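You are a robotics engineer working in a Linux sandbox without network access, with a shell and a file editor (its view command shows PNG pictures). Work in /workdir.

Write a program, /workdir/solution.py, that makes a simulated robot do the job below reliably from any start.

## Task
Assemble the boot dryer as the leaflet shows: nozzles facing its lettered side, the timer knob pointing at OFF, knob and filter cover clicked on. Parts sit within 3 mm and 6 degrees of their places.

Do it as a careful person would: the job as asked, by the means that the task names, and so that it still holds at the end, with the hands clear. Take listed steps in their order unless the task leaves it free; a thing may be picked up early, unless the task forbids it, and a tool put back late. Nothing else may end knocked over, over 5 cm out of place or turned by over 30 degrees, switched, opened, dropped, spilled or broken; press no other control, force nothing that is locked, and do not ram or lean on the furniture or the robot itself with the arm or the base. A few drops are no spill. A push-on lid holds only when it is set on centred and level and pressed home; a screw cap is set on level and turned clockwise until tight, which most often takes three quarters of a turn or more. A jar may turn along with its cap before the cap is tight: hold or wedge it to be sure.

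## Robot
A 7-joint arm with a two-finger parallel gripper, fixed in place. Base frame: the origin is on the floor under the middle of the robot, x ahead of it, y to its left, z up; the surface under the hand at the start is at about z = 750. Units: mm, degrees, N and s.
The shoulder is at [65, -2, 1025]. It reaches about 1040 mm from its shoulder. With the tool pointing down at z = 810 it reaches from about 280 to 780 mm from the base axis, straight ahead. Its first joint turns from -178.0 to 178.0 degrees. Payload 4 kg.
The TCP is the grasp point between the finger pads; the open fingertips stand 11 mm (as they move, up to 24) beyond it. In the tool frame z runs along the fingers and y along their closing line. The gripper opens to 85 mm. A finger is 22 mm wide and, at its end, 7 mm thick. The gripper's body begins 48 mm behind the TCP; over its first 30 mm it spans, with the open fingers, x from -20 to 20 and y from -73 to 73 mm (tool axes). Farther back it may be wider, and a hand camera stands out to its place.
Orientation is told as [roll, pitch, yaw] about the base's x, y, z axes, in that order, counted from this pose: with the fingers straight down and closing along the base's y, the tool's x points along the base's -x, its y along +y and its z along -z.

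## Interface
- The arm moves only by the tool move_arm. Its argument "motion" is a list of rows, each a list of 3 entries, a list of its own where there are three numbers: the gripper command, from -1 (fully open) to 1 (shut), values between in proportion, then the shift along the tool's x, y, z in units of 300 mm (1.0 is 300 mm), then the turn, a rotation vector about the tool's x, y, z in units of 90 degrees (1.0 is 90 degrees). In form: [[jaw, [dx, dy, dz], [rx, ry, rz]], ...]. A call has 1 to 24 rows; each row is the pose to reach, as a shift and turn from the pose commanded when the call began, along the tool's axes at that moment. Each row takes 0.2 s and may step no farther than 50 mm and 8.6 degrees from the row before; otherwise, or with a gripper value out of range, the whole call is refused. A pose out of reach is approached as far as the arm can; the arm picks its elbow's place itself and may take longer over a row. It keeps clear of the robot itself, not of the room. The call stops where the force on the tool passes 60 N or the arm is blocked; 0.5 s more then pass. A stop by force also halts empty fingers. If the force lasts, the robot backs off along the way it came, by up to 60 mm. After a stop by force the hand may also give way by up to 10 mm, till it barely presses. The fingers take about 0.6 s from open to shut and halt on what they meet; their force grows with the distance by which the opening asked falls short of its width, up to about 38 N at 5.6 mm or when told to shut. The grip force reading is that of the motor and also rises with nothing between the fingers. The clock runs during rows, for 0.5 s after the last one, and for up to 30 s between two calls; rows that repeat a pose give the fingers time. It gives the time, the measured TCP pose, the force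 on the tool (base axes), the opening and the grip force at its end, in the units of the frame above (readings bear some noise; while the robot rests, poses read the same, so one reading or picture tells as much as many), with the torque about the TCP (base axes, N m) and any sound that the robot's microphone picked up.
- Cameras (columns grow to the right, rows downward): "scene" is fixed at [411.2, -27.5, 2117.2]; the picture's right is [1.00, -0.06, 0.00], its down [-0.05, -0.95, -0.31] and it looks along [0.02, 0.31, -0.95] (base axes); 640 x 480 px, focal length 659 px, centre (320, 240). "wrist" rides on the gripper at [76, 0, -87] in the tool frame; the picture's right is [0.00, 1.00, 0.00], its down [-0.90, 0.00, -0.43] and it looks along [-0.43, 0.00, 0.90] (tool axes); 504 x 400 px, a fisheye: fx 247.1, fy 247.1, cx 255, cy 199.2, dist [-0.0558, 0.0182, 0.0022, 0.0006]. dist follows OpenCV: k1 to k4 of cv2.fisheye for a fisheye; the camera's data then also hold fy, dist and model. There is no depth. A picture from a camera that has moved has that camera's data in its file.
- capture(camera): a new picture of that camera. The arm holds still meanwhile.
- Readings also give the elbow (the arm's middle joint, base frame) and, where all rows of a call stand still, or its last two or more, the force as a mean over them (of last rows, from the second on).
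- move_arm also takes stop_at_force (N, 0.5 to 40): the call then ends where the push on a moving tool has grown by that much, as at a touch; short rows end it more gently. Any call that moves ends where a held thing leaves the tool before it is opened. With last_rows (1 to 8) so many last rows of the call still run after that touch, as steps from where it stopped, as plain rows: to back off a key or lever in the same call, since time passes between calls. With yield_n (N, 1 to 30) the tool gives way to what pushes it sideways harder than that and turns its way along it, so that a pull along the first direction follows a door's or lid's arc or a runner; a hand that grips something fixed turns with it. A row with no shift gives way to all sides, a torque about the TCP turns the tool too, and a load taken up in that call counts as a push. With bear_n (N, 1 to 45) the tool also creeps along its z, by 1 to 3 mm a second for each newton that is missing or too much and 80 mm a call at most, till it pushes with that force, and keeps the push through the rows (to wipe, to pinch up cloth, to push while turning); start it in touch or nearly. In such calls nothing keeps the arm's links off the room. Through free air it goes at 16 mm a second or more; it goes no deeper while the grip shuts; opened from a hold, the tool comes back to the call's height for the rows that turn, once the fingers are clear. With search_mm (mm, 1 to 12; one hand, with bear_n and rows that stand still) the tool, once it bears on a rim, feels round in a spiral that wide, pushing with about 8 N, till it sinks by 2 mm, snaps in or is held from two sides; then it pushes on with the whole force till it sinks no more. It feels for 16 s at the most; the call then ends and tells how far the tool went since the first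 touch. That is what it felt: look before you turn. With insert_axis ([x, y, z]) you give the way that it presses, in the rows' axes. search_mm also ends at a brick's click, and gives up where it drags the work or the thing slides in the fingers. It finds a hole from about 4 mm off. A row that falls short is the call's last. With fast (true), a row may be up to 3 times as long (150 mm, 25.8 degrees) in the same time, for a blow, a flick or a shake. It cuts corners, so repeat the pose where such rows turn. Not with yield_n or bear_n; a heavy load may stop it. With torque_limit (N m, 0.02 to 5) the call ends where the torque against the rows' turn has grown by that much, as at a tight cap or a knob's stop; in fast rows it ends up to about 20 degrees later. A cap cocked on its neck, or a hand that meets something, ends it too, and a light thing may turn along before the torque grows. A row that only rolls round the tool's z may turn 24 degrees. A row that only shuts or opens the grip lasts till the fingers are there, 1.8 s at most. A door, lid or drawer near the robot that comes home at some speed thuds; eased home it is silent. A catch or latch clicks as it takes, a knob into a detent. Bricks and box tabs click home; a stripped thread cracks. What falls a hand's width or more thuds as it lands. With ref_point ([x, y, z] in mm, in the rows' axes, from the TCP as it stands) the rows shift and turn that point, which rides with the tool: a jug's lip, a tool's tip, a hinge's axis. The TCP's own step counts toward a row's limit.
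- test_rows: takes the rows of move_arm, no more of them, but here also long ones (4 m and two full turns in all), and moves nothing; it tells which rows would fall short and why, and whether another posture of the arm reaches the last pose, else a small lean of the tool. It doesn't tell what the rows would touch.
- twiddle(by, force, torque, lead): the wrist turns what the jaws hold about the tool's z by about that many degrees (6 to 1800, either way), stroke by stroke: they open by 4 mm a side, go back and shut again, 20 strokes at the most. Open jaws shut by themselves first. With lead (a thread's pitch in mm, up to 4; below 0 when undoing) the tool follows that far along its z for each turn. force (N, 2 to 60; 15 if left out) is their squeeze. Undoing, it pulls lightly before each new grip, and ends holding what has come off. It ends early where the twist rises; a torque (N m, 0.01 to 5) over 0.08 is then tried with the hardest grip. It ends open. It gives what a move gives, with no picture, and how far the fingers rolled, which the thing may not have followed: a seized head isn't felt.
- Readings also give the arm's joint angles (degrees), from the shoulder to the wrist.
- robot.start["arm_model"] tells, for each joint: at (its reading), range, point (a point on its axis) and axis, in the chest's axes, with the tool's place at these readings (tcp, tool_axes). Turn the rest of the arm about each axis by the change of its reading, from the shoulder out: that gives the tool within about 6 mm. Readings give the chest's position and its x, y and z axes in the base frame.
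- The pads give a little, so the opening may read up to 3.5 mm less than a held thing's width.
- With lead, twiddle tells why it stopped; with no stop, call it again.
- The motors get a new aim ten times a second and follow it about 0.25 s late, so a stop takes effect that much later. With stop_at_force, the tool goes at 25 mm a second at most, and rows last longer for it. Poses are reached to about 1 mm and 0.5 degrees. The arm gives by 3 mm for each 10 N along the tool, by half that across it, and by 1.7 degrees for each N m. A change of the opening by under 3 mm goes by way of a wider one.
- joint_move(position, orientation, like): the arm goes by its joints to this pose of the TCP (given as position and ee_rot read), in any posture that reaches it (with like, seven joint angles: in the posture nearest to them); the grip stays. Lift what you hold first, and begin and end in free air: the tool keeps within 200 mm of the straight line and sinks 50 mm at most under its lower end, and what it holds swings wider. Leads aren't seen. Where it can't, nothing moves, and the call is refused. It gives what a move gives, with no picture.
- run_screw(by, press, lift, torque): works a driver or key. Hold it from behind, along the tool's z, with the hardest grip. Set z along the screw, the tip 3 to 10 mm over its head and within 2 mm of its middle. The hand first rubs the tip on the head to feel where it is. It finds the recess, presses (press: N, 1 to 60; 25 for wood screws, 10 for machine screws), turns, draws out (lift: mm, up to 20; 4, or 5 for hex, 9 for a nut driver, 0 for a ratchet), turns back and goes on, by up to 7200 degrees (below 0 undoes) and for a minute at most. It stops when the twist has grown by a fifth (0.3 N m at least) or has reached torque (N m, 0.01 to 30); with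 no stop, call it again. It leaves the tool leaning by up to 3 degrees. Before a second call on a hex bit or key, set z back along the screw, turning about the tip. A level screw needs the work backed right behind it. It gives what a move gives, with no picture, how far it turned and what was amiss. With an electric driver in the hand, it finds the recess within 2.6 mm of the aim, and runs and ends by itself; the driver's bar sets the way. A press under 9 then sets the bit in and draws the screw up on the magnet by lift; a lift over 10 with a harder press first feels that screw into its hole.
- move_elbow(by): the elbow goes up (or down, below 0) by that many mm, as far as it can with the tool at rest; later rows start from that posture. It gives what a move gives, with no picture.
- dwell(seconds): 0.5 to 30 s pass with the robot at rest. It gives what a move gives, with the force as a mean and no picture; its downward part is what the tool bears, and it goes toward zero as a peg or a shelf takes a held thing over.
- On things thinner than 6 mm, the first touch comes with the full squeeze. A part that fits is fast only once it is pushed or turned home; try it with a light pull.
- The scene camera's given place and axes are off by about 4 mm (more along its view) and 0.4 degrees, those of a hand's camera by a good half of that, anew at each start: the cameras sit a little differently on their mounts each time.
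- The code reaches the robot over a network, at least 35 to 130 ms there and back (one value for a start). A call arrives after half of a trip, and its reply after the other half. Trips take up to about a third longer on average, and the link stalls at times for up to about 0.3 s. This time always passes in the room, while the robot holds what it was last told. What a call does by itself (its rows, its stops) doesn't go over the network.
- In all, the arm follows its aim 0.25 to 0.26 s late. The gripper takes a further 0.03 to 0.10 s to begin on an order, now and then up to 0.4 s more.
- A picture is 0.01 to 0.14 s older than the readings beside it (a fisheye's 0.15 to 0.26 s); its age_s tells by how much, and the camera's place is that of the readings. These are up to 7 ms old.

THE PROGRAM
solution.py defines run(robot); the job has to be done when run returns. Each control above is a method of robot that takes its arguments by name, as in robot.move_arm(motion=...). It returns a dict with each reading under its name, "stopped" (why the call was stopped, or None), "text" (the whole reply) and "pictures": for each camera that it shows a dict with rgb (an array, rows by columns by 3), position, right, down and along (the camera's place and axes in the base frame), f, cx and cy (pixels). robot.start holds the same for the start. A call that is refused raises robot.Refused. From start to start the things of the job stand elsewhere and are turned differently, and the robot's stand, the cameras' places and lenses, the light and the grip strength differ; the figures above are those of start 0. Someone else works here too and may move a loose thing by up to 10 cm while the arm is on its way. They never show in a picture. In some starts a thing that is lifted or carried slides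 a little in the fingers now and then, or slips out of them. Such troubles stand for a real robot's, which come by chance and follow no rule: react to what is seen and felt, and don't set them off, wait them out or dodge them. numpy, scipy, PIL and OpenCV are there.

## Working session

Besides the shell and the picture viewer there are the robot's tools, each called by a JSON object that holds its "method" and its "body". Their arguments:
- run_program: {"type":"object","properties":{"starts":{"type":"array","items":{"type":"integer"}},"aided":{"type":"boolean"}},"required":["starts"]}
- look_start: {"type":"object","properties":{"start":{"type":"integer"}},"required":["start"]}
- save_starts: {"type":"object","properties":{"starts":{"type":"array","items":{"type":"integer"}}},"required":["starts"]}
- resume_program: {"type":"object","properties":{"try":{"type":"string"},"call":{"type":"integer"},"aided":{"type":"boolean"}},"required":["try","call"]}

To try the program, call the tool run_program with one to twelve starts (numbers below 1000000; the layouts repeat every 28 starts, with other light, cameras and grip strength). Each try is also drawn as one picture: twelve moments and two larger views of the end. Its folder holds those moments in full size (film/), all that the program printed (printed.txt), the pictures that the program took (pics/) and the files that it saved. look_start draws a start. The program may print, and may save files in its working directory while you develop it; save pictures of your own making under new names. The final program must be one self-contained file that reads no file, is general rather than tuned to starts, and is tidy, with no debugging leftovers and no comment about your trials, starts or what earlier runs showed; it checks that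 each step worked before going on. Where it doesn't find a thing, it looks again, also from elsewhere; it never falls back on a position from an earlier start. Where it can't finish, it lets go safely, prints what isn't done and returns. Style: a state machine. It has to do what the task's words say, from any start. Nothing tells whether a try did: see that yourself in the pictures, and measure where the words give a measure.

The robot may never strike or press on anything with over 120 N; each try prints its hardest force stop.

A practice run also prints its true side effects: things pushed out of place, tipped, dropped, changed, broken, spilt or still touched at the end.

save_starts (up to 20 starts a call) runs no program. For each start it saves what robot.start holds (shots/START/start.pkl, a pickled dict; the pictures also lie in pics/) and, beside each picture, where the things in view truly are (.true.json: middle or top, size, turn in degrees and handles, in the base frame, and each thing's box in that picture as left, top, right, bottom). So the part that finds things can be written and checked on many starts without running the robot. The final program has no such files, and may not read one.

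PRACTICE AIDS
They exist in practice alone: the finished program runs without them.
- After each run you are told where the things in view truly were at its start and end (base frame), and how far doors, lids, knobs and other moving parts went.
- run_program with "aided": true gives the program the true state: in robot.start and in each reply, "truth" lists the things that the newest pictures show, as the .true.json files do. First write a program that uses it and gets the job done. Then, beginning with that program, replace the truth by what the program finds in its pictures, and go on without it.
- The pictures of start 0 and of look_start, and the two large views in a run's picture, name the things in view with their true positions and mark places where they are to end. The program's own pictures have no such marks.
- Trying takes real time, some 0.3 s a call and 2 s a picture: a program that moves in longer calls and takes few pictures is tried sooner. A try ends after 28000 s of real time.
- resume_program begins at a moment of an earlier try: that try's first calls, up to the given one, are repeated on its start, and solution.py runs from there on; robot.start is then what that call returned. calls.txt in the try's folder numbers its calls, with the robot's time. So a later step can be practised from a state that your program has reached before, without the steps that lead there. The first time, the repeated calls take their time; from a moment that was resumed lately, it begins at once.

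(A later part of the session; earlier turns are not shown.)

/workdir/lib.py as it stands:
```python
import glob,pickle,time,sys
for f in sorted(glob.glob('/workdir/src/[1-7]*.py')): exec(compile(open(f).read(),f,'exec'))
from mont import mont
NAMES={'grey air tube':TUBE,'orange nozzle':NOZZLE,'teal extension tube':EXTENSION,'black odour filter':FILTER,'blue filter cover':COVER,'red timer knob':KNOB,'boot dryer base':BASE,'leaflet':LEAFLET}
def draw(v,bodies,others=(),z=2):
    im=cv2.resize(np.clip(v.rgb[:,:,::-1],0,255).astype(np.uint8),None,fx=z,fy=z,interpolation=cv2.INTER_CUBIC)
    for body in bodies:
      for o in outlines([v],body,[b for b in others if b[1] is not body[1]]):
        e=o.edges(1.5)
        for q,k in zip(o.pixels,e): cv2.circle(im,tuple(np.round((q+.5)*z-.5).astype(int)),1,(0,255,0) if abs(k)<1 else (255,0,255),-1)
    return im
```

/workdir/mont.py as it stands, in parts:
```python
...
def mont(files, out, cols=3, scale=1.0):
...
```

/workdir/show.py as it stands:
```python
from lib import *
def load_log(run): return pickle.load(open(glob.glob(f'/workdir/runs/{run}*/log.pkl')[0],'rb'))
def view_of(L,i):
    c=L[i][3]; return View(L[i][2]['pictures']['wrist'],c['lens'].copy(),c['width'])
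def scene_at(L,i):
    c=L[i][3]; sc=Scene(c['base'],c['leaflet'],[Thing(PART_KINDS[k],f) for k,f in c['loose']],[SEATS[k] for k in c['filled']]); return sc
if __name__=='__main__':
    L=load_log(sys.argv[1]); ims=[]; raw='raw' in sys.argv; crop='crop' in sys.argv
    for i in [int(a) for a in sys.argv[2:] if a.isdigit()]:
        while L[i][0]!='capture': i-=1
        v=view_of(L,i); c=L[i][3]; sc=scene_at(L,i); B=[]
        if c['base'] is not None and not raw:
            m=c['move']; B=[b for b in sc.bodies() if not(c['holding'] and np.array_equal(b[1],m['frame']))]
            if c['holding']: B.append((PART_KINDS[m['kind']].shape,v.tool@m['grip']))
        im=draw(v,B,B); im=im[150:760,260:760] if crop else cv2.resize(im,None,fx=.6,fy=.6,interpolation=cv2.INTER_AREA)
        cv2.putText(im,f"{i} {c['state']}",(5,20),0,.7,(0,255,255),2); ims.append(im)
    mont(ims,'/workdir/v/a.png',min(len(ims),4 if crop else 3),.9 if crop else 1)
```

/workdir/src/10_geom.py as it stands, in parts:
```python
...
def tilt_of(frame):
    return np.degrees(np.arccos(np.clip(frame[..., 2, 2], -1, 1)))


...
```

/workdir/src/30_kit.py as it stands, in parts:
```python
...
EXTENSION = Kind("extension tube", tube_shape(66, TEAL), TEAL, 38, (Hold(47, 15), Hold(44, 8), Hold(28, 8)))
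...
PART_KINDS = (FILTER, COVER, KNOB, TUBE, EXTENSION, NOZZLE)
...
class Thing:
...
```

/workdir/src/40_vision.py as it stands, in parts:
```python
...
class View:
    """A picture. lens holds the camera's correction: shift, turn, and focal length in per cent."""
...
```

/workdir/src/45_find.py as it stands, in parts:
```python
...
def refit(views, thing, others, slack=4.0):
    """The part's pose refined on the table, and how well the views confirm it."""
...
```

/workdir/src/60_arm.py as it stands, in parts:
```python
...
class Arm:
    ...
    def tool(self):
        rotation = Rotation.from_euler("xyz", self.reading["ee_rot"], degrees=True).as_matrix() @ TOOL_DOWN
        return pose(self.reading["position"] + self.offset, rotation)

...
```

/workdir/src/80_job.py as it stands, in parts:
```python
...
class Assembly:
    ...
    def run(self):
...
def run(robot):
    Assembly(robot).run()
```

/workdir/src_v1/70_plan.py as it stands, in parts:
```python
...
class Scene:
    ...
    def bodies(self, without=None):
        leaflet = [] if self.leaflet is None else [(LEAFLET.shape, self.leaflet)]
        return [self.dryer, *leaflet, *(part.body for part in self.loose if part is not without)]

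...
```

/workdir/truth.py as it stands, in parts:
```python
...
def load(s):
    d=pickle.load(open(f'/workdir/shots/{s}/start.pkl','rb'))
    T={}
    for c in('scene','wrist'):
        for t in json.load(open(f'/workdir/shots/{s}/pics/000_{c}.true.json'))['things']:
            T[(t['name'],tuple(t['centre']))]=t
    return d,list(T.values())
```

{"method": "run_program", "body": {"starts": [19,20,21,22,23,24,25,26,27,0,8,10], "aided": true}}

```text
start 19: the program ran to its end; ended at 600 s after 288 calls; force stops 0; side effects: none; picture: runs/018_start19/film.png
truly, at the start (base frame, mm): boot dryer base middle [309.0, 419.0, 787.0], turned -44.0 degrees; grey air tube middle [38.0, 572.0, 798.0], turned -60.0 degrees; orange nozzle middle [64.0, 502.0, 792.0], turned 43.0 degrees; grey air tube middle [560.0, 262.0, 798.0], turned -159.0 degrees; orange nozzle middle [350.0, 222.0, 792.0], turned 60.0 degrees; grey air tube middle [246.0, 704.0, 798.0], turned 169.0 degrees; teal extension tube middle [400.0, 546.0, 783.0], turned 107.0 degrees; orange nozzle middle [197.0, 604.0, 792.0], turned -150.0 degrees; grey air tube middle [498.0, 398.0, 798.0], turned 146.0 degrees; teal extension tube middle [416.0, 302.0, 783.0], turned 36.0 degrees; orange nozzle middle [460.0, 249.0, 792.0], turned 164.0 degrees; black odour filter middle [126.0, 424.0, 767.0], turned -69.0 degrees; blue filter cover middle [270.0, 273.0, 762.0], turned -150.0 degrees; red timer knob middle [155.0, 353.0, 759.0], turned 123.0 degrees; leaflet middle [553.0, 655.0, 883.0], turned -45.0 degrees
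truly, at the end (base frame, mm): boot dryer base middle [309.0, 419.0, 787.0], turned -44.0 degrees; grey air tube middle [221.0, 443.0, 852.0], turned -73.0 degrees; orange nozzle middle [214.0, 436.0, 926.0], turned -43.0 degrees; grey air tube middle [396.0, 396.0, 852.0], turned -143.0 degrees; orange nozzle middle [331.0, 326.0, 926.0], turned -43.0 degrees; grey air tube middle [337.0, 334.0, 852.0], turned 140.0 degrees; teal extension tube middle [280.0, 506.0, 917.0], turned 108.0 degrees; orange nozzle middle [390.0, 389.0, 976.0], turned -44.0 degrees; grey air tube middle [280.0, 505.0, 852.0], turned 163.0 degrees; teal extension tube middle [397.0, 396.0, 917.0], turned 127.0 degrees; orange nozzle middle [274.0, 498.0, 976.0], turned -43.0 degrees; blue filter cover middle [334.0, 445.0, 828.0], turned -104.0 degrees; red timer knob middle [281.0, 390.0, 812.0], turned -44.0 degrees
filled 13 clock 600.3 cpu 45

start 20: the program ran to its end; ended at 875 s after 476 calls; force stops 0; side effects: none; picture: runs/018_start20/film.png
truly, at the start (base frame, mm): boot dryer base middle [400.0, 622.0, 787.0], turned -44.0 degrees; grey air tube middle [343.0, 479.0, 798.0], turned 167.0 degrees; orange nozzle middle [25.0, 635.0, 792.0], turned 162.0 degrees; grey air tube middle [380.0, 251.0, 798.0], turned 56.0 degrees; orange nozzle middle [325.0, 332.0, 792.0], turned 103.0 degrees; grey air tube middle [66.0, 533.0, 798.0], turned -90.0 degrees; teal extension tube middle [88.0, 694.0, 783.0], turned 107.0 degrees; orange nozzle middle [156.0, 663.0, 792.0], turned 45.0 degrees; grey air tube middle [607.0, 407.0, 798.0], turned 40.0 degrees; teal extension tube middle [289.0, 539.0, 783.0], turned 118.0 degrees; orange nozzle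 middle [526.0, 329.0, 792.0], turned -37.0 degrees; black odour filter middle [177.0, 506.0, 767.0], turned -39.0 degrees; blue filter cover middle [280.0, 410.0, 762.0], turned 124.0 degrees; red timer knob middle [195.0, 398.0, 759.0], turned -141.0 degrees
truly, at the end (base frame, mm): boot dryer base middle [400.0, 621.0, 787.0], turned -45.0 degrees; grey air tube middle [374.0, 708.0, 852.0], turned -178.0 degrees; orange nozzle middle [479.0, 588.0, 976.0], turned -45.0 degrees; grey air tube middle [426.0, 533.0, 852.0], turned 72.0 degrees; orange nozzle middle [419.0, 526.0, 926.0], turned -45.0 degrees; grey air tube middle [313.0, 648.0, 852.0], turned -105.0 degrees; teal extension tube middle [487.0, 595.0, 917.0], turned 152.0 degrees; orange nozzle middle [306.0, 640.0, 926.0], turned -45.0 degrees; grey air tube middle [487.0, 595.0, 852.0], turned 71.0 degrees; teal extension tube middle [373.0, 708.0, 917.0], turned 117.0 degrees; orange nozzle middle [366.0, 701.0, 976.0], turned -45.0 degrees; blue filter cover middle [425.0, 646.0, 828.0], turned 94.0 degrees; red timer knob middle [371.0, 592.0, 812.0], turned -46.0 degrees
filled 13 clock 874.8 cpu 67

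start 21: the program ran to its end; ended at 1297 s after 567 calls; force stops 0; side effects: none; picture: runs/018_start21/film.png
truly, at the start (base frame, mm): boot dryer base middle [441.0, -480.0, 787.0], turned -90.0 degrees; grey air tube middle [362.0, -138.0, 798.0], turned 86.0 degrees; orange nozzle middle [264.0, -300.0, 792.0], turned 78.0 degrees; grey air tube middle [235.0, -468.0, 798.0], turned 1.0 degrees; orange nozzle middle [399.0, -679.0, 792.0], turned 62.0 degrees; grey air tube middle [567.0, -431.0, 798.0], turned 106.0 degrees; teal extension tube middle [650.0, -277.0, 783.0], turned -45.0 degrees; orange nozzle middle [313.0, -222.0, 792.0], turned -87.0 degrees; grey air tube middle [489.0, -787.0, 798.0], turned -109.0 degrees; teal extension tube middle [324.0, -591.0, 783.0], turned -25.0 degrees; orange nozzle middle [299.0, -749.0, 792.0], turned 140.0 degrees; black odour filter middle [242.0, -405.0, 767.0], turned -102.0 degrees; blue filter cover middle [241.0, -652.0, 762.0], turned -107.0 degrees; red timer knob middle [291.0, -471.0, 759.0], turned 92.0 degrees; blue spacer middle [475.0, -15.0, 759.0], turned -113.0 degrees; black brush middle [360.0, -45.0, 766.0], turned -113.0 degrees
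truly, at the end (base frame, mm): boot dryer base middle [438.0, -479.0, 787.0], turned -89.0 degrees; grey air tube middle [362.0, -138.0, 798.0], turned 86.0 degrees; orange nozzle middle [264.0, -300.0, 792.0], turned 78.0 degrees; grey air tube middle [235.0, -468.0, 798.0], turned 1.0 degrees; orange nozzle middle [399.0, -679.0, 792.0], turned 62.0 degrees; grey air tube middle [567.0, -431.0, 798.0], turned 106.0 degrees; teal extension tube middle [650.0, -277.0, 783.0], turned -45.0 degrees; orange nozzle middle [313.0, -222.0, 792.0], turned -87.0 degrees; grey air tube middle [489.0, -787.0, 798.0], turned -109.0 degrees; teal extension tube middle [324.0, -591.0, 783.0], turned -25.0 degrees; orange nozzle middle [299.0, -749.0, 792.0], turned 140.0 degrees; blue filter cover middle [474.0, -478.0, 828.0], turned -62.0 degrees; red timer knob middle [291.0, -471.0, 759.0], turned 92.0 degrees; black brush middle [360.0, -45.0, 766.0], turned -113.0 degrees
filled 2 clock 1297.2 cpu 72

start 22: the program ran to its end; ended at 522 s after 266 calls; force stops 0; side effects: none; picture: runs/018_start22/film.png
truly, at the start (base frame, mm): boot dryer base middle [361.0, 477.0, 787.0], turned -43.0 degrees; grey air tube middle [324.0, 663.0, 798.0], turned -126.0 degrees; orange nozzle middle [75.0, 505.0, 792.0], turned 4.0 degrees; grey air tube middle [470.0, 578.0, 798.0], turned 6.0 degrees; orange nozzle middle [405.0, 181.0, 792.0], turned 158.0 degrees; grey air tube middle [287.0, 713.0, 798.0], turned 31.0 degrees; teal extension tube middle [94.0, 673.0, 783.0], turned -41.0 degrees; orange nozzle middle [136.0, 592.0, 792.0], turned 89.0 degrees; grey air tube middle [502.0, 315.0, 798.0], turned -37.0 degrees; teal extension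 tube middle [539.0, 487.0, 783.0], turned 25.0 degrees; orange nozzle middle [451.0, 253.0, 792.0], turned -40.0 degrees; black odour filter middle [193.0, 441.0, 767.0], turned -69.0 degrees; blue filter cover middle [349.0, 282.0, 762.0], turned -57.0 degrees; red timer knob middle [302.0, 348.0, 759.0], turned -7.0 degrees
truly, at the end (base frame, mm): boot dryer base middle [361.0, 477.0, 787.0], turned -43.0 degrees; grey air tube middle [332.0, 564.0, 852.0], turned -155.0 degrees; orange nozzle middle [326.0, 556.0, 976.0], turned -42.0 degrees; grey air tube middle [274.0, 501.0, 852.0], turned 9.0 degrees; orange nozzle middle [443.0, 448.0, 976.0], turned -43.0 degrees; grey air tube middle [391.0, 392.0, 852.0], turned 3.0 degrees; teal extension tube middle [450.0, 455.0, 917.0], turned -115.0 degrees; orange nozzle middle [266.0, 493.0, 926.0], turned -43.0 degrees; grey air tube middle [450.0, 455.0, 852.0], turned -20.0 degrees; teal extension tube middle [332.0, 564.0, 917.0], turned 43.0 degrees; orange nozzle middle [384.0, 385.0, 926.0], turned -43.0 degrees; blue filter cover middle [386.0, 504.0, 828.0], turned -100.0 degrees; red timer knob middle [334.0, 448.0, 812.0], turned -43.0 degrees
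filled 13 clock 522.2 cpu 38

start 23: the program ran to its end; ended at 616 s after 316 calls; force stops 0; side effects: none; picture: runs/018_start23/film.png
truly, at the start (base frame, mm): boot dryer base middle [320.0, 592.0, 787.0], turned -29.0 degrees; grey air tube middle [138.0, 660.0, 798.0], turned -171.0 degrees; orange nozzle middle [58.0, 523.0, 792.0], turned 117.0 degrees; grey air tube middle [622.0, 441.0, 798.0], turned 72.0 degrees; orange nozzle middle [348.0, 343.0, 792.0], turned 61.0 degrees; grey air tube middle [246.0, 402.0, 798.0], turned 28.0 degrees; teal extension tube middle [259.0, 788.0, 783.0], turned 11.0 degrees; orange nozzle middle [8.0, 706.0, 792.0], turned 108.0 degrees; grey air tube middle [527.0, 503.0, 798.0], turned -105.0 degrees; teal extension tube middle [448.0, 334.0, 783.0], turned 149.0 degrees; orange nozzle middle [434.0, 230.0, 792.0], turned -174.0 degrees; black odour filter middle [149.0, 487.0, 767.0], turned -35.0 degrees; blue filter cover middle [264.0, 304.0, 762.0], turned -175.0 degrees; red timer knob middle [176.0, 426.0, 759.0], turned 6.0 degrees
truly, at the end (base frame, mm): boot dryer base middle [321.0, 592.0, 787.0], turned -29.0 degrees; grey air tube middle [271.0, 668.0, 852.0], turned -179.0 degrees; orange nozzle middle [225.0, 585.0, 926.0], turned -30.0 degrees; grey air tube middle [370.0, 516.0, 852.0], turned 91.0 degrees; orange nozzle middle [365.0, 508.0, 926.0], turned -29.0 degrees; grey air tube middle [231.0, 594.0, 852.0], turned 31.0 degrees; teal extension tube middle [411.0, 591.0, 917.0], turned 91.0 degrees; orange nozzle middle [406.0, 582.0, 976.0], turned -29.0 degrees; grey air tube middle [411.0, 591.0, 852.0], turned -89.0 degrees; teal extension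 tube middle [271.0, 669.0, 917.0], turned 120.0 degrees; orange nozzle middle [265.0, 659.0, 976.0], turned -30.0 degrees; blue filter cover middle [338.0, 624.0, 828.0], turned -174.0 degrees; red timer knob middle [301.0, 557.0, 812.0], turned -29.0 degrees
filled 13 clock 615.8 cpu 51

start 24: the program ran to its end; ended at 608 s after 310 calls; force stops 0; side effects: none; picture: runs/018_start24/film.png
truly, at the start (base frame, mm): boot dryer base middle [453.0, 414.0, 787.0], turned 37.0 degrees; grey air tube middle [425.0, 593.0, 798.0], turned -112.0 degrees; orange nozzle middle [172.0, 516.0, 792.0], turned -15.0 degrees; grey air tube middle [309.0, 219.0, 798.0], turned -115.0 degrees; orange nozzle middle [405.0, 176.0, 792.0], turned -155.0 degrees; grey air tube middle [313.0, 499.0, 798.0], turned 55.0 degrees; teal extension tube middle [71.0, 494.0, 783.0], turned 161.0 degrees; orange nozzle middle [302.0, 631.0, 792.0], turned -169.0 degrees; grey air tube middle [484.0, 71.0, 798.0], turned -55.0 degrees; teal extension tube middle [384.0, 538.0, 783.0], turned -116.0 degrees; orange nozzle middle [585.0, 255.0, 792.0], turned 65.0 degrees; black odour filter middle [201.0, 390.0, 767.0], turned -63.0 degrees; blue filter cover middle [357.0, 270.0, 762.0], turned -44.0 degrees; red timer knob middle [252.0, 313.0, 759.0], turned 139.0 degrees
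truly, at the end (base frame, mm): boot dryer base middle [453.0, 414.0, 787.0], turned 37.0 degrees; grey air tube middle [491.0, 496.0, 852.0], turned -120.0 degrees; orange nozzle middle [496.0, 489.0, 976.0], turned 37.0 degrees; grey air tube middle [362.0, 401.0, 852.0], turned -110.0 degrees; orange nozzle middle [420.0, 324.0, 926.0], turned 37.0 degrees; grey air tube middle [542.0, 428.0, 852.0], turned 76.0 degrees; teal extension tube middle [363.0, 400.0, 917.0], turned 77.0 degrees; orange nozzle middle [368.0, 392.0, 976.0], turned 35.0 degrees; grey air tube middle [414.0, 331.0, 852.0], turned 11.0 degrees; teal extension tube middle [491.0, 496.0, 917.0], turned -141.0 degrees; orange nozzle middle [548.0, 420.0, 926.0], turned 36.0 degrees; blue filter cover middle [431.0, 443.0, 828.0], turned -68.0 degrees; red timer knob middle [476.0, 382.0, 812.0], turned 36.0 degrees
filled 13 clock 608.0 cpu 60

start 25: the program ran to its end; ended at 541 s after 278 calls; force stops 0; side effects: none; picture: runs/018_start25/film.png
truly, at the start (base frame, mm): boot dryer base middle [414.0, 490.0, 787.0], turned -60.0 degrees; grey air tube middle [185.0, 535.0, 798.0], turned 87.0 degrees; orange nozzle middle [132.0, 446.0, 792.0], turned 20.0 degrees; grey air tube middle [503.0, 268.0, 798.0], turned -146.0 degrees; orange nozzle middle [444.0, 136.0, 792.0], turned 14.0 degrees; grey air tube middle [326.0, 669.0, 798.0], turned -165.0 degrees; teal extension tube middle [196.0, 358.0, 783.0], turned -19.0 degrees; orange nozzle middle [153.0, 616.0, 792.0], turned -92.0 degrees; grey air tube middle [623.0, 299.0, 798.0], turned 100.0 degrees; teal extension tube middle [569.0, 158.0, 783.0], turned 131.0 degrees; orange nozzle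 middle [636.0, 215.0, 792.0], turned -42.0 degrees; black odour filter middle [263.0, 416.0, 767.0], turned -42.0 degrees; blue filter cover middle [338.0, 263.0, 762.0], turned -8.0 degrees; red timer knob middle [299.0, 337.0, 759.0], turned 69.0 degrees
truly, at the end (base frame, mm): boot dryer base middle [414.0, 490.0, 787.0], turned -60.0 degrees; grey air tube middle [336.0, 537.0, 852.0], turned 73.0 degrees; orange nozzle middle [402.0, 574.0, 976.0], turned -59.0 degrees; grey air tube middle [491.0, 442.0, 852.0], turned -131.0 degrees; orange nozzle middle [407.0, 393.0, 926.0], turned -60.0 degrees; grey air tube middle [410.0, 580.0, 852.0], turned -180.0 degrees; teal extension tube middle [410.0, 579.0, 917.0], turned -34.0 degrees; orange nozzle middle [327.0, 532.0, 926.0], turned -60.0 degrees; grey air tube middle [416.0, 399.0, 852.0], turned 116.0 degrees; teal extension tube middle [490.0, 442.0, 917.0], turned 176.0 degrees; orange nozzle middle [481.0, 438.0, 976.0], turned -60.0 degrees; blue filter cover middle [445.0, 508.0, 828.0], turned -8.0 degrees; red timer knob middle [379.0, 469.0, 812.0], turned -60.0 degrees
filled 13 clock 540.9 cpu 39

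start 26: the program ran to its end; ended at 566 s after 273 calls; force stops 0; side effects: none; picture: runs/018_start26/film.png
truly, at the start (base frame, mm): boot dryer base middle [392.0, 541.0, 787.0], turned -47.0 degrees; grey air tube middle [413.0, 344.0, 798.0], turned 124.0 degrees; orange nozzle middle [86.0, 493.0, 792.0], turned 24.0 degrees; grey air tube middle [443.0, 196.0, 798.0], turned -131.0 degrees; orange nozzle middle [378.0, 240.0, 792.0], turned 83.0 degrees; grey air tube middle [242.0, 860.0, 798.0], turned -154.0 degrees; teal extension tube middle [162.0, 762.0, 783.0], turned 45.0 degrees; orange nozzle middle [159.0, 591.0, 792.0], turned 155.0 degrees; grey air tube middle [349.0, 377.0, 798.0], turned 66.0 degrees; teal extension tube middle [498.0, 323.0, 783.0], turned 131.0 degrees; orange nozzle middle [575.0, 310.0, 792.0], turned -61.0 degrees; black odour filter middle [218.0, 437.0, 767.0], turned -13.0 degrees; blue filter cover middle [287.0, 303.0, 762.0], turned -93.0 degrees; red timer knob middle [193.0, 346.0, 759.0], turned -108.0 degrees
truly, at the end (base frame, mm): boot dryer base middle [392.0, 541.0, 787.0], turned -47.0 degrees; grey air tube middle [479.0, 512.0, 852.0], turned 122.0 degrees; orange nozzle middle [299.0, 563.0, 926.0], turned -46.0 degrees; grey air tube middle [306.0, 569.0, 852.0], turned -57.0 degrees; orange nozzle middle [410.0, 446.0, 926.0], turned -47.0 degrees; grey air tube middle [417.0, 453.0, 852.0], turned -170.0 degrees; teal extension tube middle [479.0, 513.0, 917.0], turned -2.0 degrees; orange nozzle middle [471.0, 506.0, 976.0], turned -46.0 degrees; grey air tube middle [369.0, 629.0, 852.0], turned 110.0 degrees; teal extension tube middle [369.0, 629.0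, 917.0], turned 160.0 degrees; orange nozzle middle [361.0, 622.0, 976.0], turned -46.0 degrees; blue filter cover middle [419.0, 565.0, 828.0], turned -125.0 degrees; red timer knob middle [363.0, 513.0, 812.0], turned -46.0 degrees
filled 13 clock 565.9 cpu 38

start 27: the program ran to its end; ended at 566 s after 289 calls; force stops 0; side effects: none; picture: runs/018_start27/film.png
truly, at the start (base frame, mm): boot dryer base middle [216.0, -560.0, 787.0], turned -125.0 degrees; grey air tube middle [318.0, -404.0, 798.0], turned -11.0 degrees; orange nozzle middle [223.0, -197.0, 792.0], turned 124.0 degrees; grey air tube middle [4.0, -594.0, 798.0], turned 154.0 degrees; orange nozzle middle [-73.0, -529.0, 792.0], turned -151.0 degrees; grey air tube middle [253.0, -321.0, 798.0], turned -114.0 degrees; teal extension tube middle [500.0, -463.0, 783.0], turned -8.0 degrees; orange nozzle middle [309.0, -228.0, 792.0], turned 148.0 degrees; grey air tube middle [120.0, -724.0, 798.0], turned -30.0 degrees; teal extension tube middle [67.0, -789.0, 783.0], turned -115.0 degrees; orange nozzle middle [-35.0, -708.0, 792.0], turned 172.0 degrees; black odour filter middle [180.0, -387.0, 767.0], turned -166.0 degrees; blue filter cover middle [38.0, -460.0, 762.0], turned 129.0 degrees; red timer knob middle [117.0, -301.0, 759.0], turned -123.0 degrees
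truly, at the end (base frame, mm): boot dryer base middle [216.0, -560.0, 787.0], turned -125.0 degrees; grey air tube middle [298.0, -520.0, 852.0], turned -17.0 degrees; orange nozzle middle [220.0, -464.0, 926.0], turned -126.0 degrees; grey air tube middle [135.0, -601.0, 852.0], turned 163.0 degrees; orange nozzle middle [127.0, -595.0, 926.0], turned -126.0 degrees; grey air tube middle [228.0, -470.0, 852.0], turned -119.0 degrees; teal extension tube middle [205.0, -651.0, 917.0], turned -43.0 degrees; orange nozzle middle [290.0, -515.0, 976.0], turned -126.0 degrees; grey air tube middle [205.0, -651.0, 852.0], turned -21.0 degrees; teal extension tube middle [298.0, -520.0, 917.0], turned -90.0 degrees; orange nozzle middle [197.0, -646.0, 976.0], turned -125.0 degrees; blue filter cover middle [246.0, -581.0, 828.0], turned 151.0 degrees; red timer knob middle [184.0, -537.0, 812.0], turned -125.0 degrees
filled 13 clock 565.7 cpu 43

start 0: the program ran to its end; ended at 571 s after 296 calls; force stops 0; side effects: none; picture: runs/018_start0/film.png
truly, at the start (base frame, mm): boot dryer base middle [438.0, 453.0, 787.0], turned 128.0 degrees; grey air tube middle [250.0, 680.0, 798.0], turned 147.0 degrees; orange nozzle middle [159.0, 489.0, 792.0], turned -135.0 degrees; grey air tube middle [720.0, 314.0, 798.0], turned -25.0 degrees; orange nozzle middle [516.0, 101.0, 792.0], turned 133.0 degrees; grey air tube middle [260.0, 517.0, 798.0], turned -61.0 degrees; teal extension tube middle [103.0, 455.0, 783.0], turned -38.0 degrees; orange nozzle middle [198.0, 619.0, 792.0], turned -129.0 degrees; grey air tube middle [618.0, 363.0, 798.0], turned -145.0 degrees; teal extension tube middle [317.0, 317.0, 783.0], turned 34.0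 degrees; orange nozzle middle [544.0, 180.0, 792.0], turned -146.0 degrees; black odour filter middle [286.0, 412.0, 767.0], turned -24.0 degrees; blue filter cover middle [421.0, 186.0, 762.0], turned -1.0 degrees; red timer knob middle [236.0, 317.0, 759.0], turned -126.0 degrees
truly, at the end (base frame, mm): boot dryer base middle [438.0, 453.0, 787.0], turned 128.0 degrees; grey air tube middle [354.0, 489.0, 852.0], turned 126.0 degrees; orange nozzle middle [529.0, 422.0, 926.0], turned 128.0 degrees; grey air tube middle [453.0, 363.0, 852.0], turned -10.0 degrees; orange nozzle middle [462.0, 369.0, 976.0], turned 128.0 degrees; grey air tube middle [422.0, 542.0, 852.0], turned -82.0 degrees; teal extension tube middle [454.0, 363.0, 917.0], turned -59.0 degrees; orange nozzle middle [431.0, 547.0, 926.0], turned 128.0 degrees; grey air tube middle [521.0, 416.0, 852.0], turned -137.0 degrees; teal extension tube middle [354.0, 488.0, 917.0], turned 41.0 degrees; orange nozzle middle [362.0, 495.0, 976.0], turned 127.0 degrees; blue filter cover middle [410.0, 431.0, 828.0], turned 21.0 degrees; red timer knob middle [469.0, 478.0, 812.0], turned 129.0 degrees
filled 13 clock 570.7 cpu 44

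start 8: the program ran to its end; ended at 576 s after 282 calls; force stops 0; side effects: none; picture: runs/018_start8/film.png
truly, at the start (base frame, mm): boot dryer base middle [309.0, 533.0, 787.0], turned -48.0 degrees; grey air tube middle [102.0, 441.0, 798.0], turned 113.0 degrees; orange nozzle middle [55.0, 591.0, 792.0], turned 20.0 degrees; grey air tube middle [426.0, 582.0, 798.0], turned 48.0 degrees; orange nozzle middle [339.0, 295.0, 792.0], turned 128.0 degrees; grey air tube middle [150.0, 613.0, 798.0], turned 115.0 degrees; teal extension tube middle [51.0, 486.0, 783.0], turned 129.0 degrees; orange nozzle middle [132.0, 707.0, 792.0], turned -102.0 degrees; grey air tube middle [457.0, 365.0, 798.0], turned 176.0 degrees; teal extension tube middle [610.0, 409.0, 783.0], turned -29.0 degrees; orange nozzle middle [436.0, 254.0, 792.0], turned 160.0 degrees; black odour filter middle [181.0, 468.0, 767.0], turned -61.0 degrees; blue filter cover middle [231.0, 355.0, 762.0], turned -80.0 degrees; red timer knob middle [150.0, 391.0, 759.0], turned -141.0 degrees
truly, at the end (base frame, mm): boot dryer base middle [309.0, 533.0, 787.0], turned -48.0 degrees; grey air tube middle [223.0, 563.0, 852.0], turned 96.0 degrees; orange nozzle middle [216.0, 557.0, 926.0], turned -47.0 degrees; grey air tube middle [395.0, 503.0, 852.0], turned 45.0 degrees; orange nozzle middle [325.0, 438.0, 926.0], turned -47.0 degrees; grey air tube middle [287.0, 621.0, 852.0], turned 113.0 degrees; teal extension tube middle [286.0, 620.0, 917.0], turned 156.0 degrees; orange nozzle middle [388.0, 497.0, 976.0], turned -49.0 degrees; grey air tube middle [331.0, 445.0, 852.0], turned -171.0 degrees; teal extension tube middle [395.0, 503.0, 917.0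], turned -2.0 degrees; orange nozzle middle [279.0, 613.0, 976.0], turned -47.0 degrees; blue filter cover middle [335.0, 557.0, 828.0], turned -83.0 degrees; red timer knob middle [279.0, 506.0, 812.0], turned -48.0 degrees
filled 13 clock 575.4 cpu 47

start 10: the program ran to its end; ended at 1935 s after 732 calls; force stops 0; side effects: none; picture: runs/018_start10/film.png
truly, at the start (base frame, mm): boot dryer base middle [521.0, 508.0, 787.0], turned -51.0 degrees; grey air tube middle [232.0, 615.0, 798.0], turned 87.0 degrees; orange nozzle middle [223.0, 500.0, 792.0], turned 178.0 degrees; grey air tube middle [686.0, 418.0, 798.0], turned 113.0 degrees; orange nozzle middle [489.0, 256.0, 792.0], turned 32.0 degrees; grey air tube middle [388.0, 698.0, 798.0], turned 77.0 degrees; teal extension tube middle [302.0, 645.0, 783.0], turned 84.0 degrees; orange nozzle middle [261.0, 788.0, 792.0], turned 130.0 degrees; grey air tube middle [454.0, 352.0, 798.0], turned -33.0 degrees; teal extension tube middle [368.0, 441.0, 783.0], turned -65.0 degrees; orange nozzle middle [672.0, 308.0, 792.0], turned 139.0 degrees; black odour filter middle [293.0, 541.0, 767.0], turned -21.0 degrees; blue filter cover middle [387.0, 310.0, 762.0], turned 73.0 degrees; red timer knob middle [297.0, 375.0, 759.0], turned -58.0 degrees
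truly, at the end (base frame, mm): boot dryer base middle [521.0, 508.0, 787.0], turned -51.0 degrees; grey air tube middle [232.0, 615.0, 798.0], turned 87.0 degrees; orange nozzle middle [223.0, 500.0, 792.0], turned 178.0 degrees; grey air tube middle [686.0, 418.0, 798.0], turned 113.0 degrees; orange nozzle middle [489.0, 256.0, 792.0], turned 32.0 degrees; grey air tube middle [388.0, 698.0, 798.0], turned 77.0 degrees; teal extension tube middle [302.0, 645.0, 783.0], turned 84.0 degrees; orange nozzle middle [261.0, 788.0, 792.0], turned 130.0 degrees; grey air tube middle [454.0, 352.0, 798.0], turned -33.0 degrees; teal extension tube middle [368.0, 441.0, 783.0], turned -65.0 degrees; orange nozzle middle [672.0, 308.0, 792.0], turned 139.0 degrees; black odour filter middle [549.0, 531.0, 819.0], turned -162.0 degrees; blue filter cover middle [387.0, 310.0, 762.0], turned 73.0 degrees; red timer knob middle [297.0, 375.0, 759.0], turned -58.0 degrees
filled 0 clock 1935.1 cpu 205
```

```bash
cd /workdir && cat > det.sh <<'EOF'
#!/bin/bash
for d in $(ls -d runs/$1*); do echo "== $d"; grep -v -E "^   plan .* tilt 0 -> \(|touch.* \[.* -?[0-3]\.[0-9 ]?\]$|survey ->|review ->|is assembled|^   lens .*True parts 13|(lower|press)  s[0-9]+ .*(snap|touch)|b8 .*sank" $d/details.txt | cut -c1-150 | uniq | head -${2:-25}; done
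EOF
./det.sh 018 16
```

```text
== runs/018_start0
Setback: the odour filter is not between the fingers.
    search -> CHOOSE 4s cpu #50
      measure [ 1.9  2.  -1.2] [-2.   1.9  1.4] err [ 0.6  1.3 -0.5] yaw 1 tilt 2.9/3 #255
Setback: the nozzle has slid in the fingers.
== runs/018_start10
Setback: the odour filter is not in its seat.
    search -> CHOOSE 38s cpu #178
   plan odour filter [-426.  510.  769.] tilt 90 -> [295. 562. 769.] cost 17.3 lean 15/0 open 64.0 #178
    choose -> APPROACH 20s cpu #178
The odour filter is no longer where it was.
Setback: things have moved.
      #182 search move_elbow Fz-0 out of reach, approached as far as the arm can: row 1 
      #204 search move_elbow Fz-1 out of reach, approached as far as the arm can: row 1 
      #215 search  Fz-0 out of reach, approached as far as the arm can: row 12 (row 12: the arm would meet the robot's body 
      #220 search  Fz-0 out of reach, approached as far as the arm can: row 20 (row 20: the arm would meet the robot's body 
    search -> CHOOSE 10s cpu #221
   plan odour filter [-420.   67.  769.] tilt 90 -> (0, 36) cost 12.3 lean 30/60 open 64.0 #221
    choose -> APPROACH 16s cpu #221
The odour filter is no longer where it was.
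Setback: things have moved.
      #225 search  Fz-1 stops so far: 1 stop 8: the arm was blocked (arm near the robot's body) 
== runs/018_start19
      #29 survey move_elbow Fz-0 out of reach, approached as far as the arm can: row 1 
   lens [ 0.65 -2.1  -3.48 -0.23  0.18  0.02 -0.02] base [310.1 420.3 750.7] -43.7 leaflet True parts 12 clutter 3166
    search -> CHOOSE 6s cpu #45
      #61 lower  b8 Fz7 went: [0.3, -1.1, 0.2] [ 0.6 -1.   4.6]
== runs/018_start20
      measure [-0.6 -0.   2.4] [-0.2  5.4 -0. ] err [-0.6 -2.1 -2.7] yaw - tilt 5.4/0 #45
Setback: the odour filter has slid in the fingers.
Setback: the odour filter had to be set down on the way.
      measure [-0.7 -0.1  2. ] [0.3 4.1 0. ] err [ 0.4 -1.4 -2.8] yaw - tilt 3.9/0 #67
Setback: the odour filter has slid in the fingers.
Setback: the odour filter had to be set down on the way.
      measure [-0.6 -0.2  2.1] [0.5 4.5 0. ] err [ 0.1 -2.1 -4. ] yaw - tilt 4.4/0 #90
Setback: the odour filter has slid in the fingers.
Setback: the odour filter had to be set down on the way.
      measure [ 2.6  0.1 -8.1] [  0.3 -13.2  -0. ] err [3.5 4.5 6.9] yaw - tilt 13.0/0 #113
Setback: the odour filter has slid in the fingers.
      measure [0. 0. 0.] [0. 0. 0.] err [3.7 0.2 7.7] yaw - tilt 0.3/13 #119
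      UNSEEN SLIDE err [3.6 0.  7.7] yaw - tilt 0.2/13 #122
      #125 lower  b8 Fz9 went: [1.0, -0.2, -2.8] [ 2.1 -0.1 19.2]
Setback: the odour filter did not go home.
      measure [-4.2 -0.2  9.1] [-0.3 12.3 -0. ] err [ 0.2  0.1 -2.7] yaw - tilt 12.4/10 #130
== runs/018_start21
      #47 lower  b8 Fz6 went: [-4.6, 1.8, 0.0] [-4.2  1.9  5.2]
Setback: the timer knob is not between the fingers.
    search -> CHOOSE 1s cpu #92
Setback: the timer knob is not between the fingers.
    search -> CHOOSE 1s cpu #118
Setback: the timer knob is not between the fingers.
    search -> CHOOSE 1s cpu #141
Setback: the timer knob is not between the fingers.
    search -> CHOOSE 1s cpu #164
Setback: the timer knob is not between the fingers.
    search -> CHOOSE 1s cpu #187
Setback: the timer knob is not between the fingers.
    search -> CHOOSE 1s cpu #211
Setback: the timer knob is not between the fingers.
    search -> CHOOSE 1s cpu #238
Setback: the timer knob is not between the fingers.
== runs/018_start22
      #45 lower  b8 Fz9 went: [-0.1, -0.9, 0.2] [ 0.1 -0.2  4.8]
== runs/018_start23
      measure [-17.6   0.1 -13.8] [ -0.3 -19.    0.1] err [-6.  -9.2  1.8] yaw - tilt 18.7/1 #186
Setback: the extension tube has slid in the fingers.
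      UNSEEN SLIDE err [ 1.1 -8.9 -1.7] yaw - tilt 0.2/19 #191
Setback: the extension tube did not go home.
      measure [0. 0. 0.] [0. 0. 0.] err [ 1.1 -9.4 -1.3] yaw - tilt 0.1/19 #200
      UNSEEN SLIDE err [ 0.9 -9.4 -1.5] yaw - tilt 0.1/19 #203
      measure [-2.4 -1.4 -2.7] [ 1.2 -2.4  0.8] err [-0.4  0.6 -0.2] yaw 1 tilt 2.6/2 #259
Setback: the nozzle has slid in the fingers.
   plan nozzle [  7. 706. 792.] tilt 0 -> [ 55. 637. 750.] cost 7.5 lean 10/10 open 64.0 #268
Setback: the nozzle had to be set down on the way.
== runs/018_start24
      #51 lower  b8 Fz8 went: [-1.5, -1.9, 0.3] [-0.9 -1.8  6. ]
      #255 carry  Fz2 stop 13: the held thing left the tool 
Setback: the nozzle slipped out of the fingers.
      #267 search move_elbow Fz0 out of reach, approached as far as the arm can: row 1 
    search -> CHOOSE 3s cpu #271
   plan nozzle [284. 618. 768.] tilt 71 -> (-80, 43) cost 8.3 lean 15/69 open 64.0 #271
    choose -> APPROACH 18s cpu #271
      measure [0. 0. 0.] [0. 0. 0.] err [ 0.   1.6 -2.1] yaw 1 tilt 0.1/4 #286
== runs/018_start25
      #47 lower  b8 Fz11 went: [-0.3, -2.0, 0.1] [-0.  -1.   4.4]
== runs/018_start26
      #45 lower  b8 Fz8 went: [-0.5, -1.2, 0.0] [-0.4 -0.7  5.4]
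== runs/018_start27
   lens [ 0.19 -0.32  7.1  -0.03  0.16  0.08  0.02] base [ 217.1 -559.1  751.2] -125.3 leaflet True parts 12 clutter 3333
    search -> CHOOSE 6s cpu #45
      #59 lower  b8 Fz8 went: [-0.5, 0.4, -0.1] [-0.7 -0.1  4.2]
== runs/018_start8
      #49 lower  b8 Fz6 went: [-0.6, -1.2, 0.2] [-0.7 -0.8  5.3]
```

```bash
cd /workdir && head -8 runs/018_start22/details.txt | cut -c1-150; head -6 runs/018_start10/details.txt | cut -c1-150; cat > show2.py <<'EOF'
# python show2.py run:idx[:raw] ... -> crops of several runs
from show import *
ims=[]
for a in sys.argv[1:]:
    if ':' not in a: continue
    run,i,*o=a.split(':'); L=load_log(run); i=int(i)
    while L[i][0]!='capture': i-=1
    v=view_of(L,i); c=L[i][3]; sc=scene_at(L,i); m=c['move']; B=[]
    if 'raw' not in o:
        B=[b for b in sc.bodies() if not(c['holding'] and np.array_equal(b[1],m['frame']))]
        if c['holding']: B.append((PART_KINDS[m['kind']].shape,v.tool@m['grip']))
    im=draw(v,B,B); im=cv2.resize(im,None,fx=.7,fy=.7,interpolation=cv2.INTER_AREA) if 'full' in sys.argv else im[170:720,290:730]
    cv2.putText(im,f"{run[4:]} {i} {c['state']}",(5,20),0,.6,(0,255,255),2); ims.append(im)
mont(ims,'/workdir/v/a.png',min(len(ims),2 if 'full' in sys.argv else 4),.85 if 'full' not in sys.argv else 1)
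EOF
python - <<'EOF'
from show import *
for r in ('018_start10','018_start21'):
    L=load_log(r); print([(i,e[3]['state']) for i,e in enumerate(L[:95]) if e[0]=='capture' and i>30])
EOF
```

```text
   lens [-0.1   0.44 -1.02 -0.17  0.19  0.26 -0.06] base [362.3 476.7 750.5] -43.0 leaflet True parts 13 clutter 4007
    survey -> CHOOSE 16s cpu #32
   plan odour filter [194. 440. 767.] tilt 0 -> (0, 36) cost 2.8 lean 0/0 open 64.0 #32
      #43 lower  s5 Fz0 stop 20: touch [0.1 0.1 4.8]
      #44 lower  s8 Fz0 stop 7: touch [-0.1  0.2  4.7]
      #45 lower  b8 Fz9 went: [-0.1, -0.9, 0.2] [ 0.1 -0.2  4.8]
   plan filter cover [350. 282. 762.] tilt 0 -> (0, 36) cost 1.7 lean 0/0 open 81.0 #50
      #62 lower  s5 Fz2 heard: snap [-0.1  0.4 -0.4]
   lens [-1.72  3.07 -5.41 -0.21  0.15 -0.15 -0.07] base [520.2 508.7 749.4] -50.7 leaflet True parts 13 clutter 2999
    survey -> CHOOSE 16s cpu #33
   plan odour filter [292. 543. 766.] tilt 0 -> (0, 36) cost 2.7 lean 10/10 open 64.0 #33
      #47 lower  s5 Fz0 stop 22: touch [0.4 0.6 2.7]
Setback: the odour filter is not in its seat.
    search -> CHOOSE 38s cpu #178
[(32, 'survey'), (37, 'approach'), (39, 'grasp'), (41, 'grasp'), (45, 'align'), (50, 'inspect'), (53, 'search'), (56, 'search'), (61, 'search'), (64, 'search'), (68, 'search'), (73, 'search'), (76, 'search'), (79, 'search'), (83, 'search'), (86, 'search'), (90, 'search'), (94, 'search')]
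[(32, 'survey'), (35, 'approach'), (37, 'grasp'), (40, 'grasp'), (43, 'align'), (51, 'inspect'), (54, 'approach'), (56, 'grasp'), (58, 'grasp'), (61, 'align'), (68, 'inspect'), (71, 'approach'), (75, 'approach'), (77, 'grasp'), (81, 'search'), (85, 'search'), (91, 'search')]
```

```bash
cd /workdir && python show2.py 018_start10:50 018_start22:49 018_start21:77 018_start21:75 018_start20:42 018_start20:45 018_start23:183 018_start23:186
```

```text
(no output)
```

View /workdir/v/a.png

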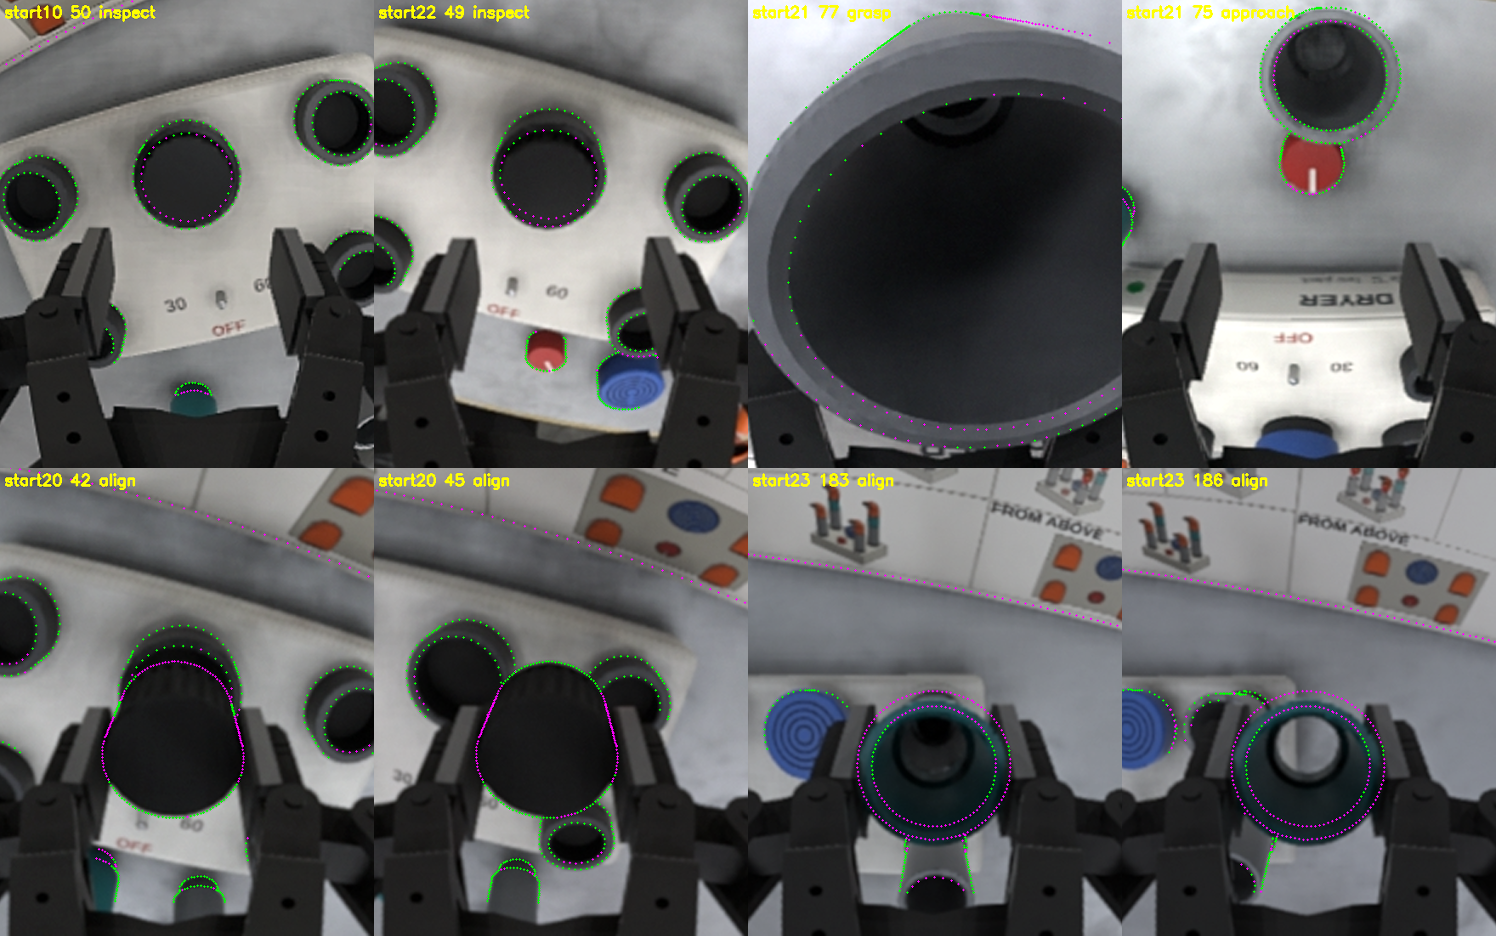

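```bash
cd /workdir && python - <<'EOF'
from show import *
L=load_log('018_start23'); print([(i,e[3]['state']) for i,e in enumerate(L[:190]) if e[0]=='capture' and i>165])
D=pickle.load(open('d1.pkl','rb')); ims=[]
R=[]
for d in [d for d in D if PART_KINDS[d['kind']] is EXTENSION and d['frame'][2,3]<755 and tilt_of(d['frame'])<1][:14]:
    V=[View(p,d['lens'],w) for p,w in d['pics'][:2]]; f=d['frame'].copy(); f[2,3]=750+d['db'][2]
    f1,q,_=refit(V,Thing(EXTENSION,f),[]); R.append((q,V[1],f1))
R.sort(key=lambda r:r[0]); print([round(r[0],2) for r in R])
for q,v,f in R[:2]: ims.append(draw(v,[(EXTENSION.shape,f)],z=3)[420:1020,520:1020])
idx=[i for i,e in enumerate(L[:183]) if e[0]=='capture'][-3:]
for i in idx[:2]:
    v=view_of(L,i); ims.append(draw(v,[(EXTENSION.shape,L[idx[1]][3]['move']['frame'])],z=3)[420:1020,520:1020])
mont(ims,'v/a.png',4,.75)
EOF
```

```text
[(168, 'align'), (173, 'inspect'), (176, 'approach'), (178, 'grasp'), (180, 'grasp'), (183, 'align'), (186, 'align')]
[np.float64(0.49), np.float64(0.51), np.float64(0.54), np.float64(0.55), np.float64(0.58), np.float64(0.58), np.float64(0.6), np.float64(0.61), np.float64(0.62), np.float64(0.65), np.float64(0.67), np.float64(0.68), np.float64(0.69), np.float64(0.79)]
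```

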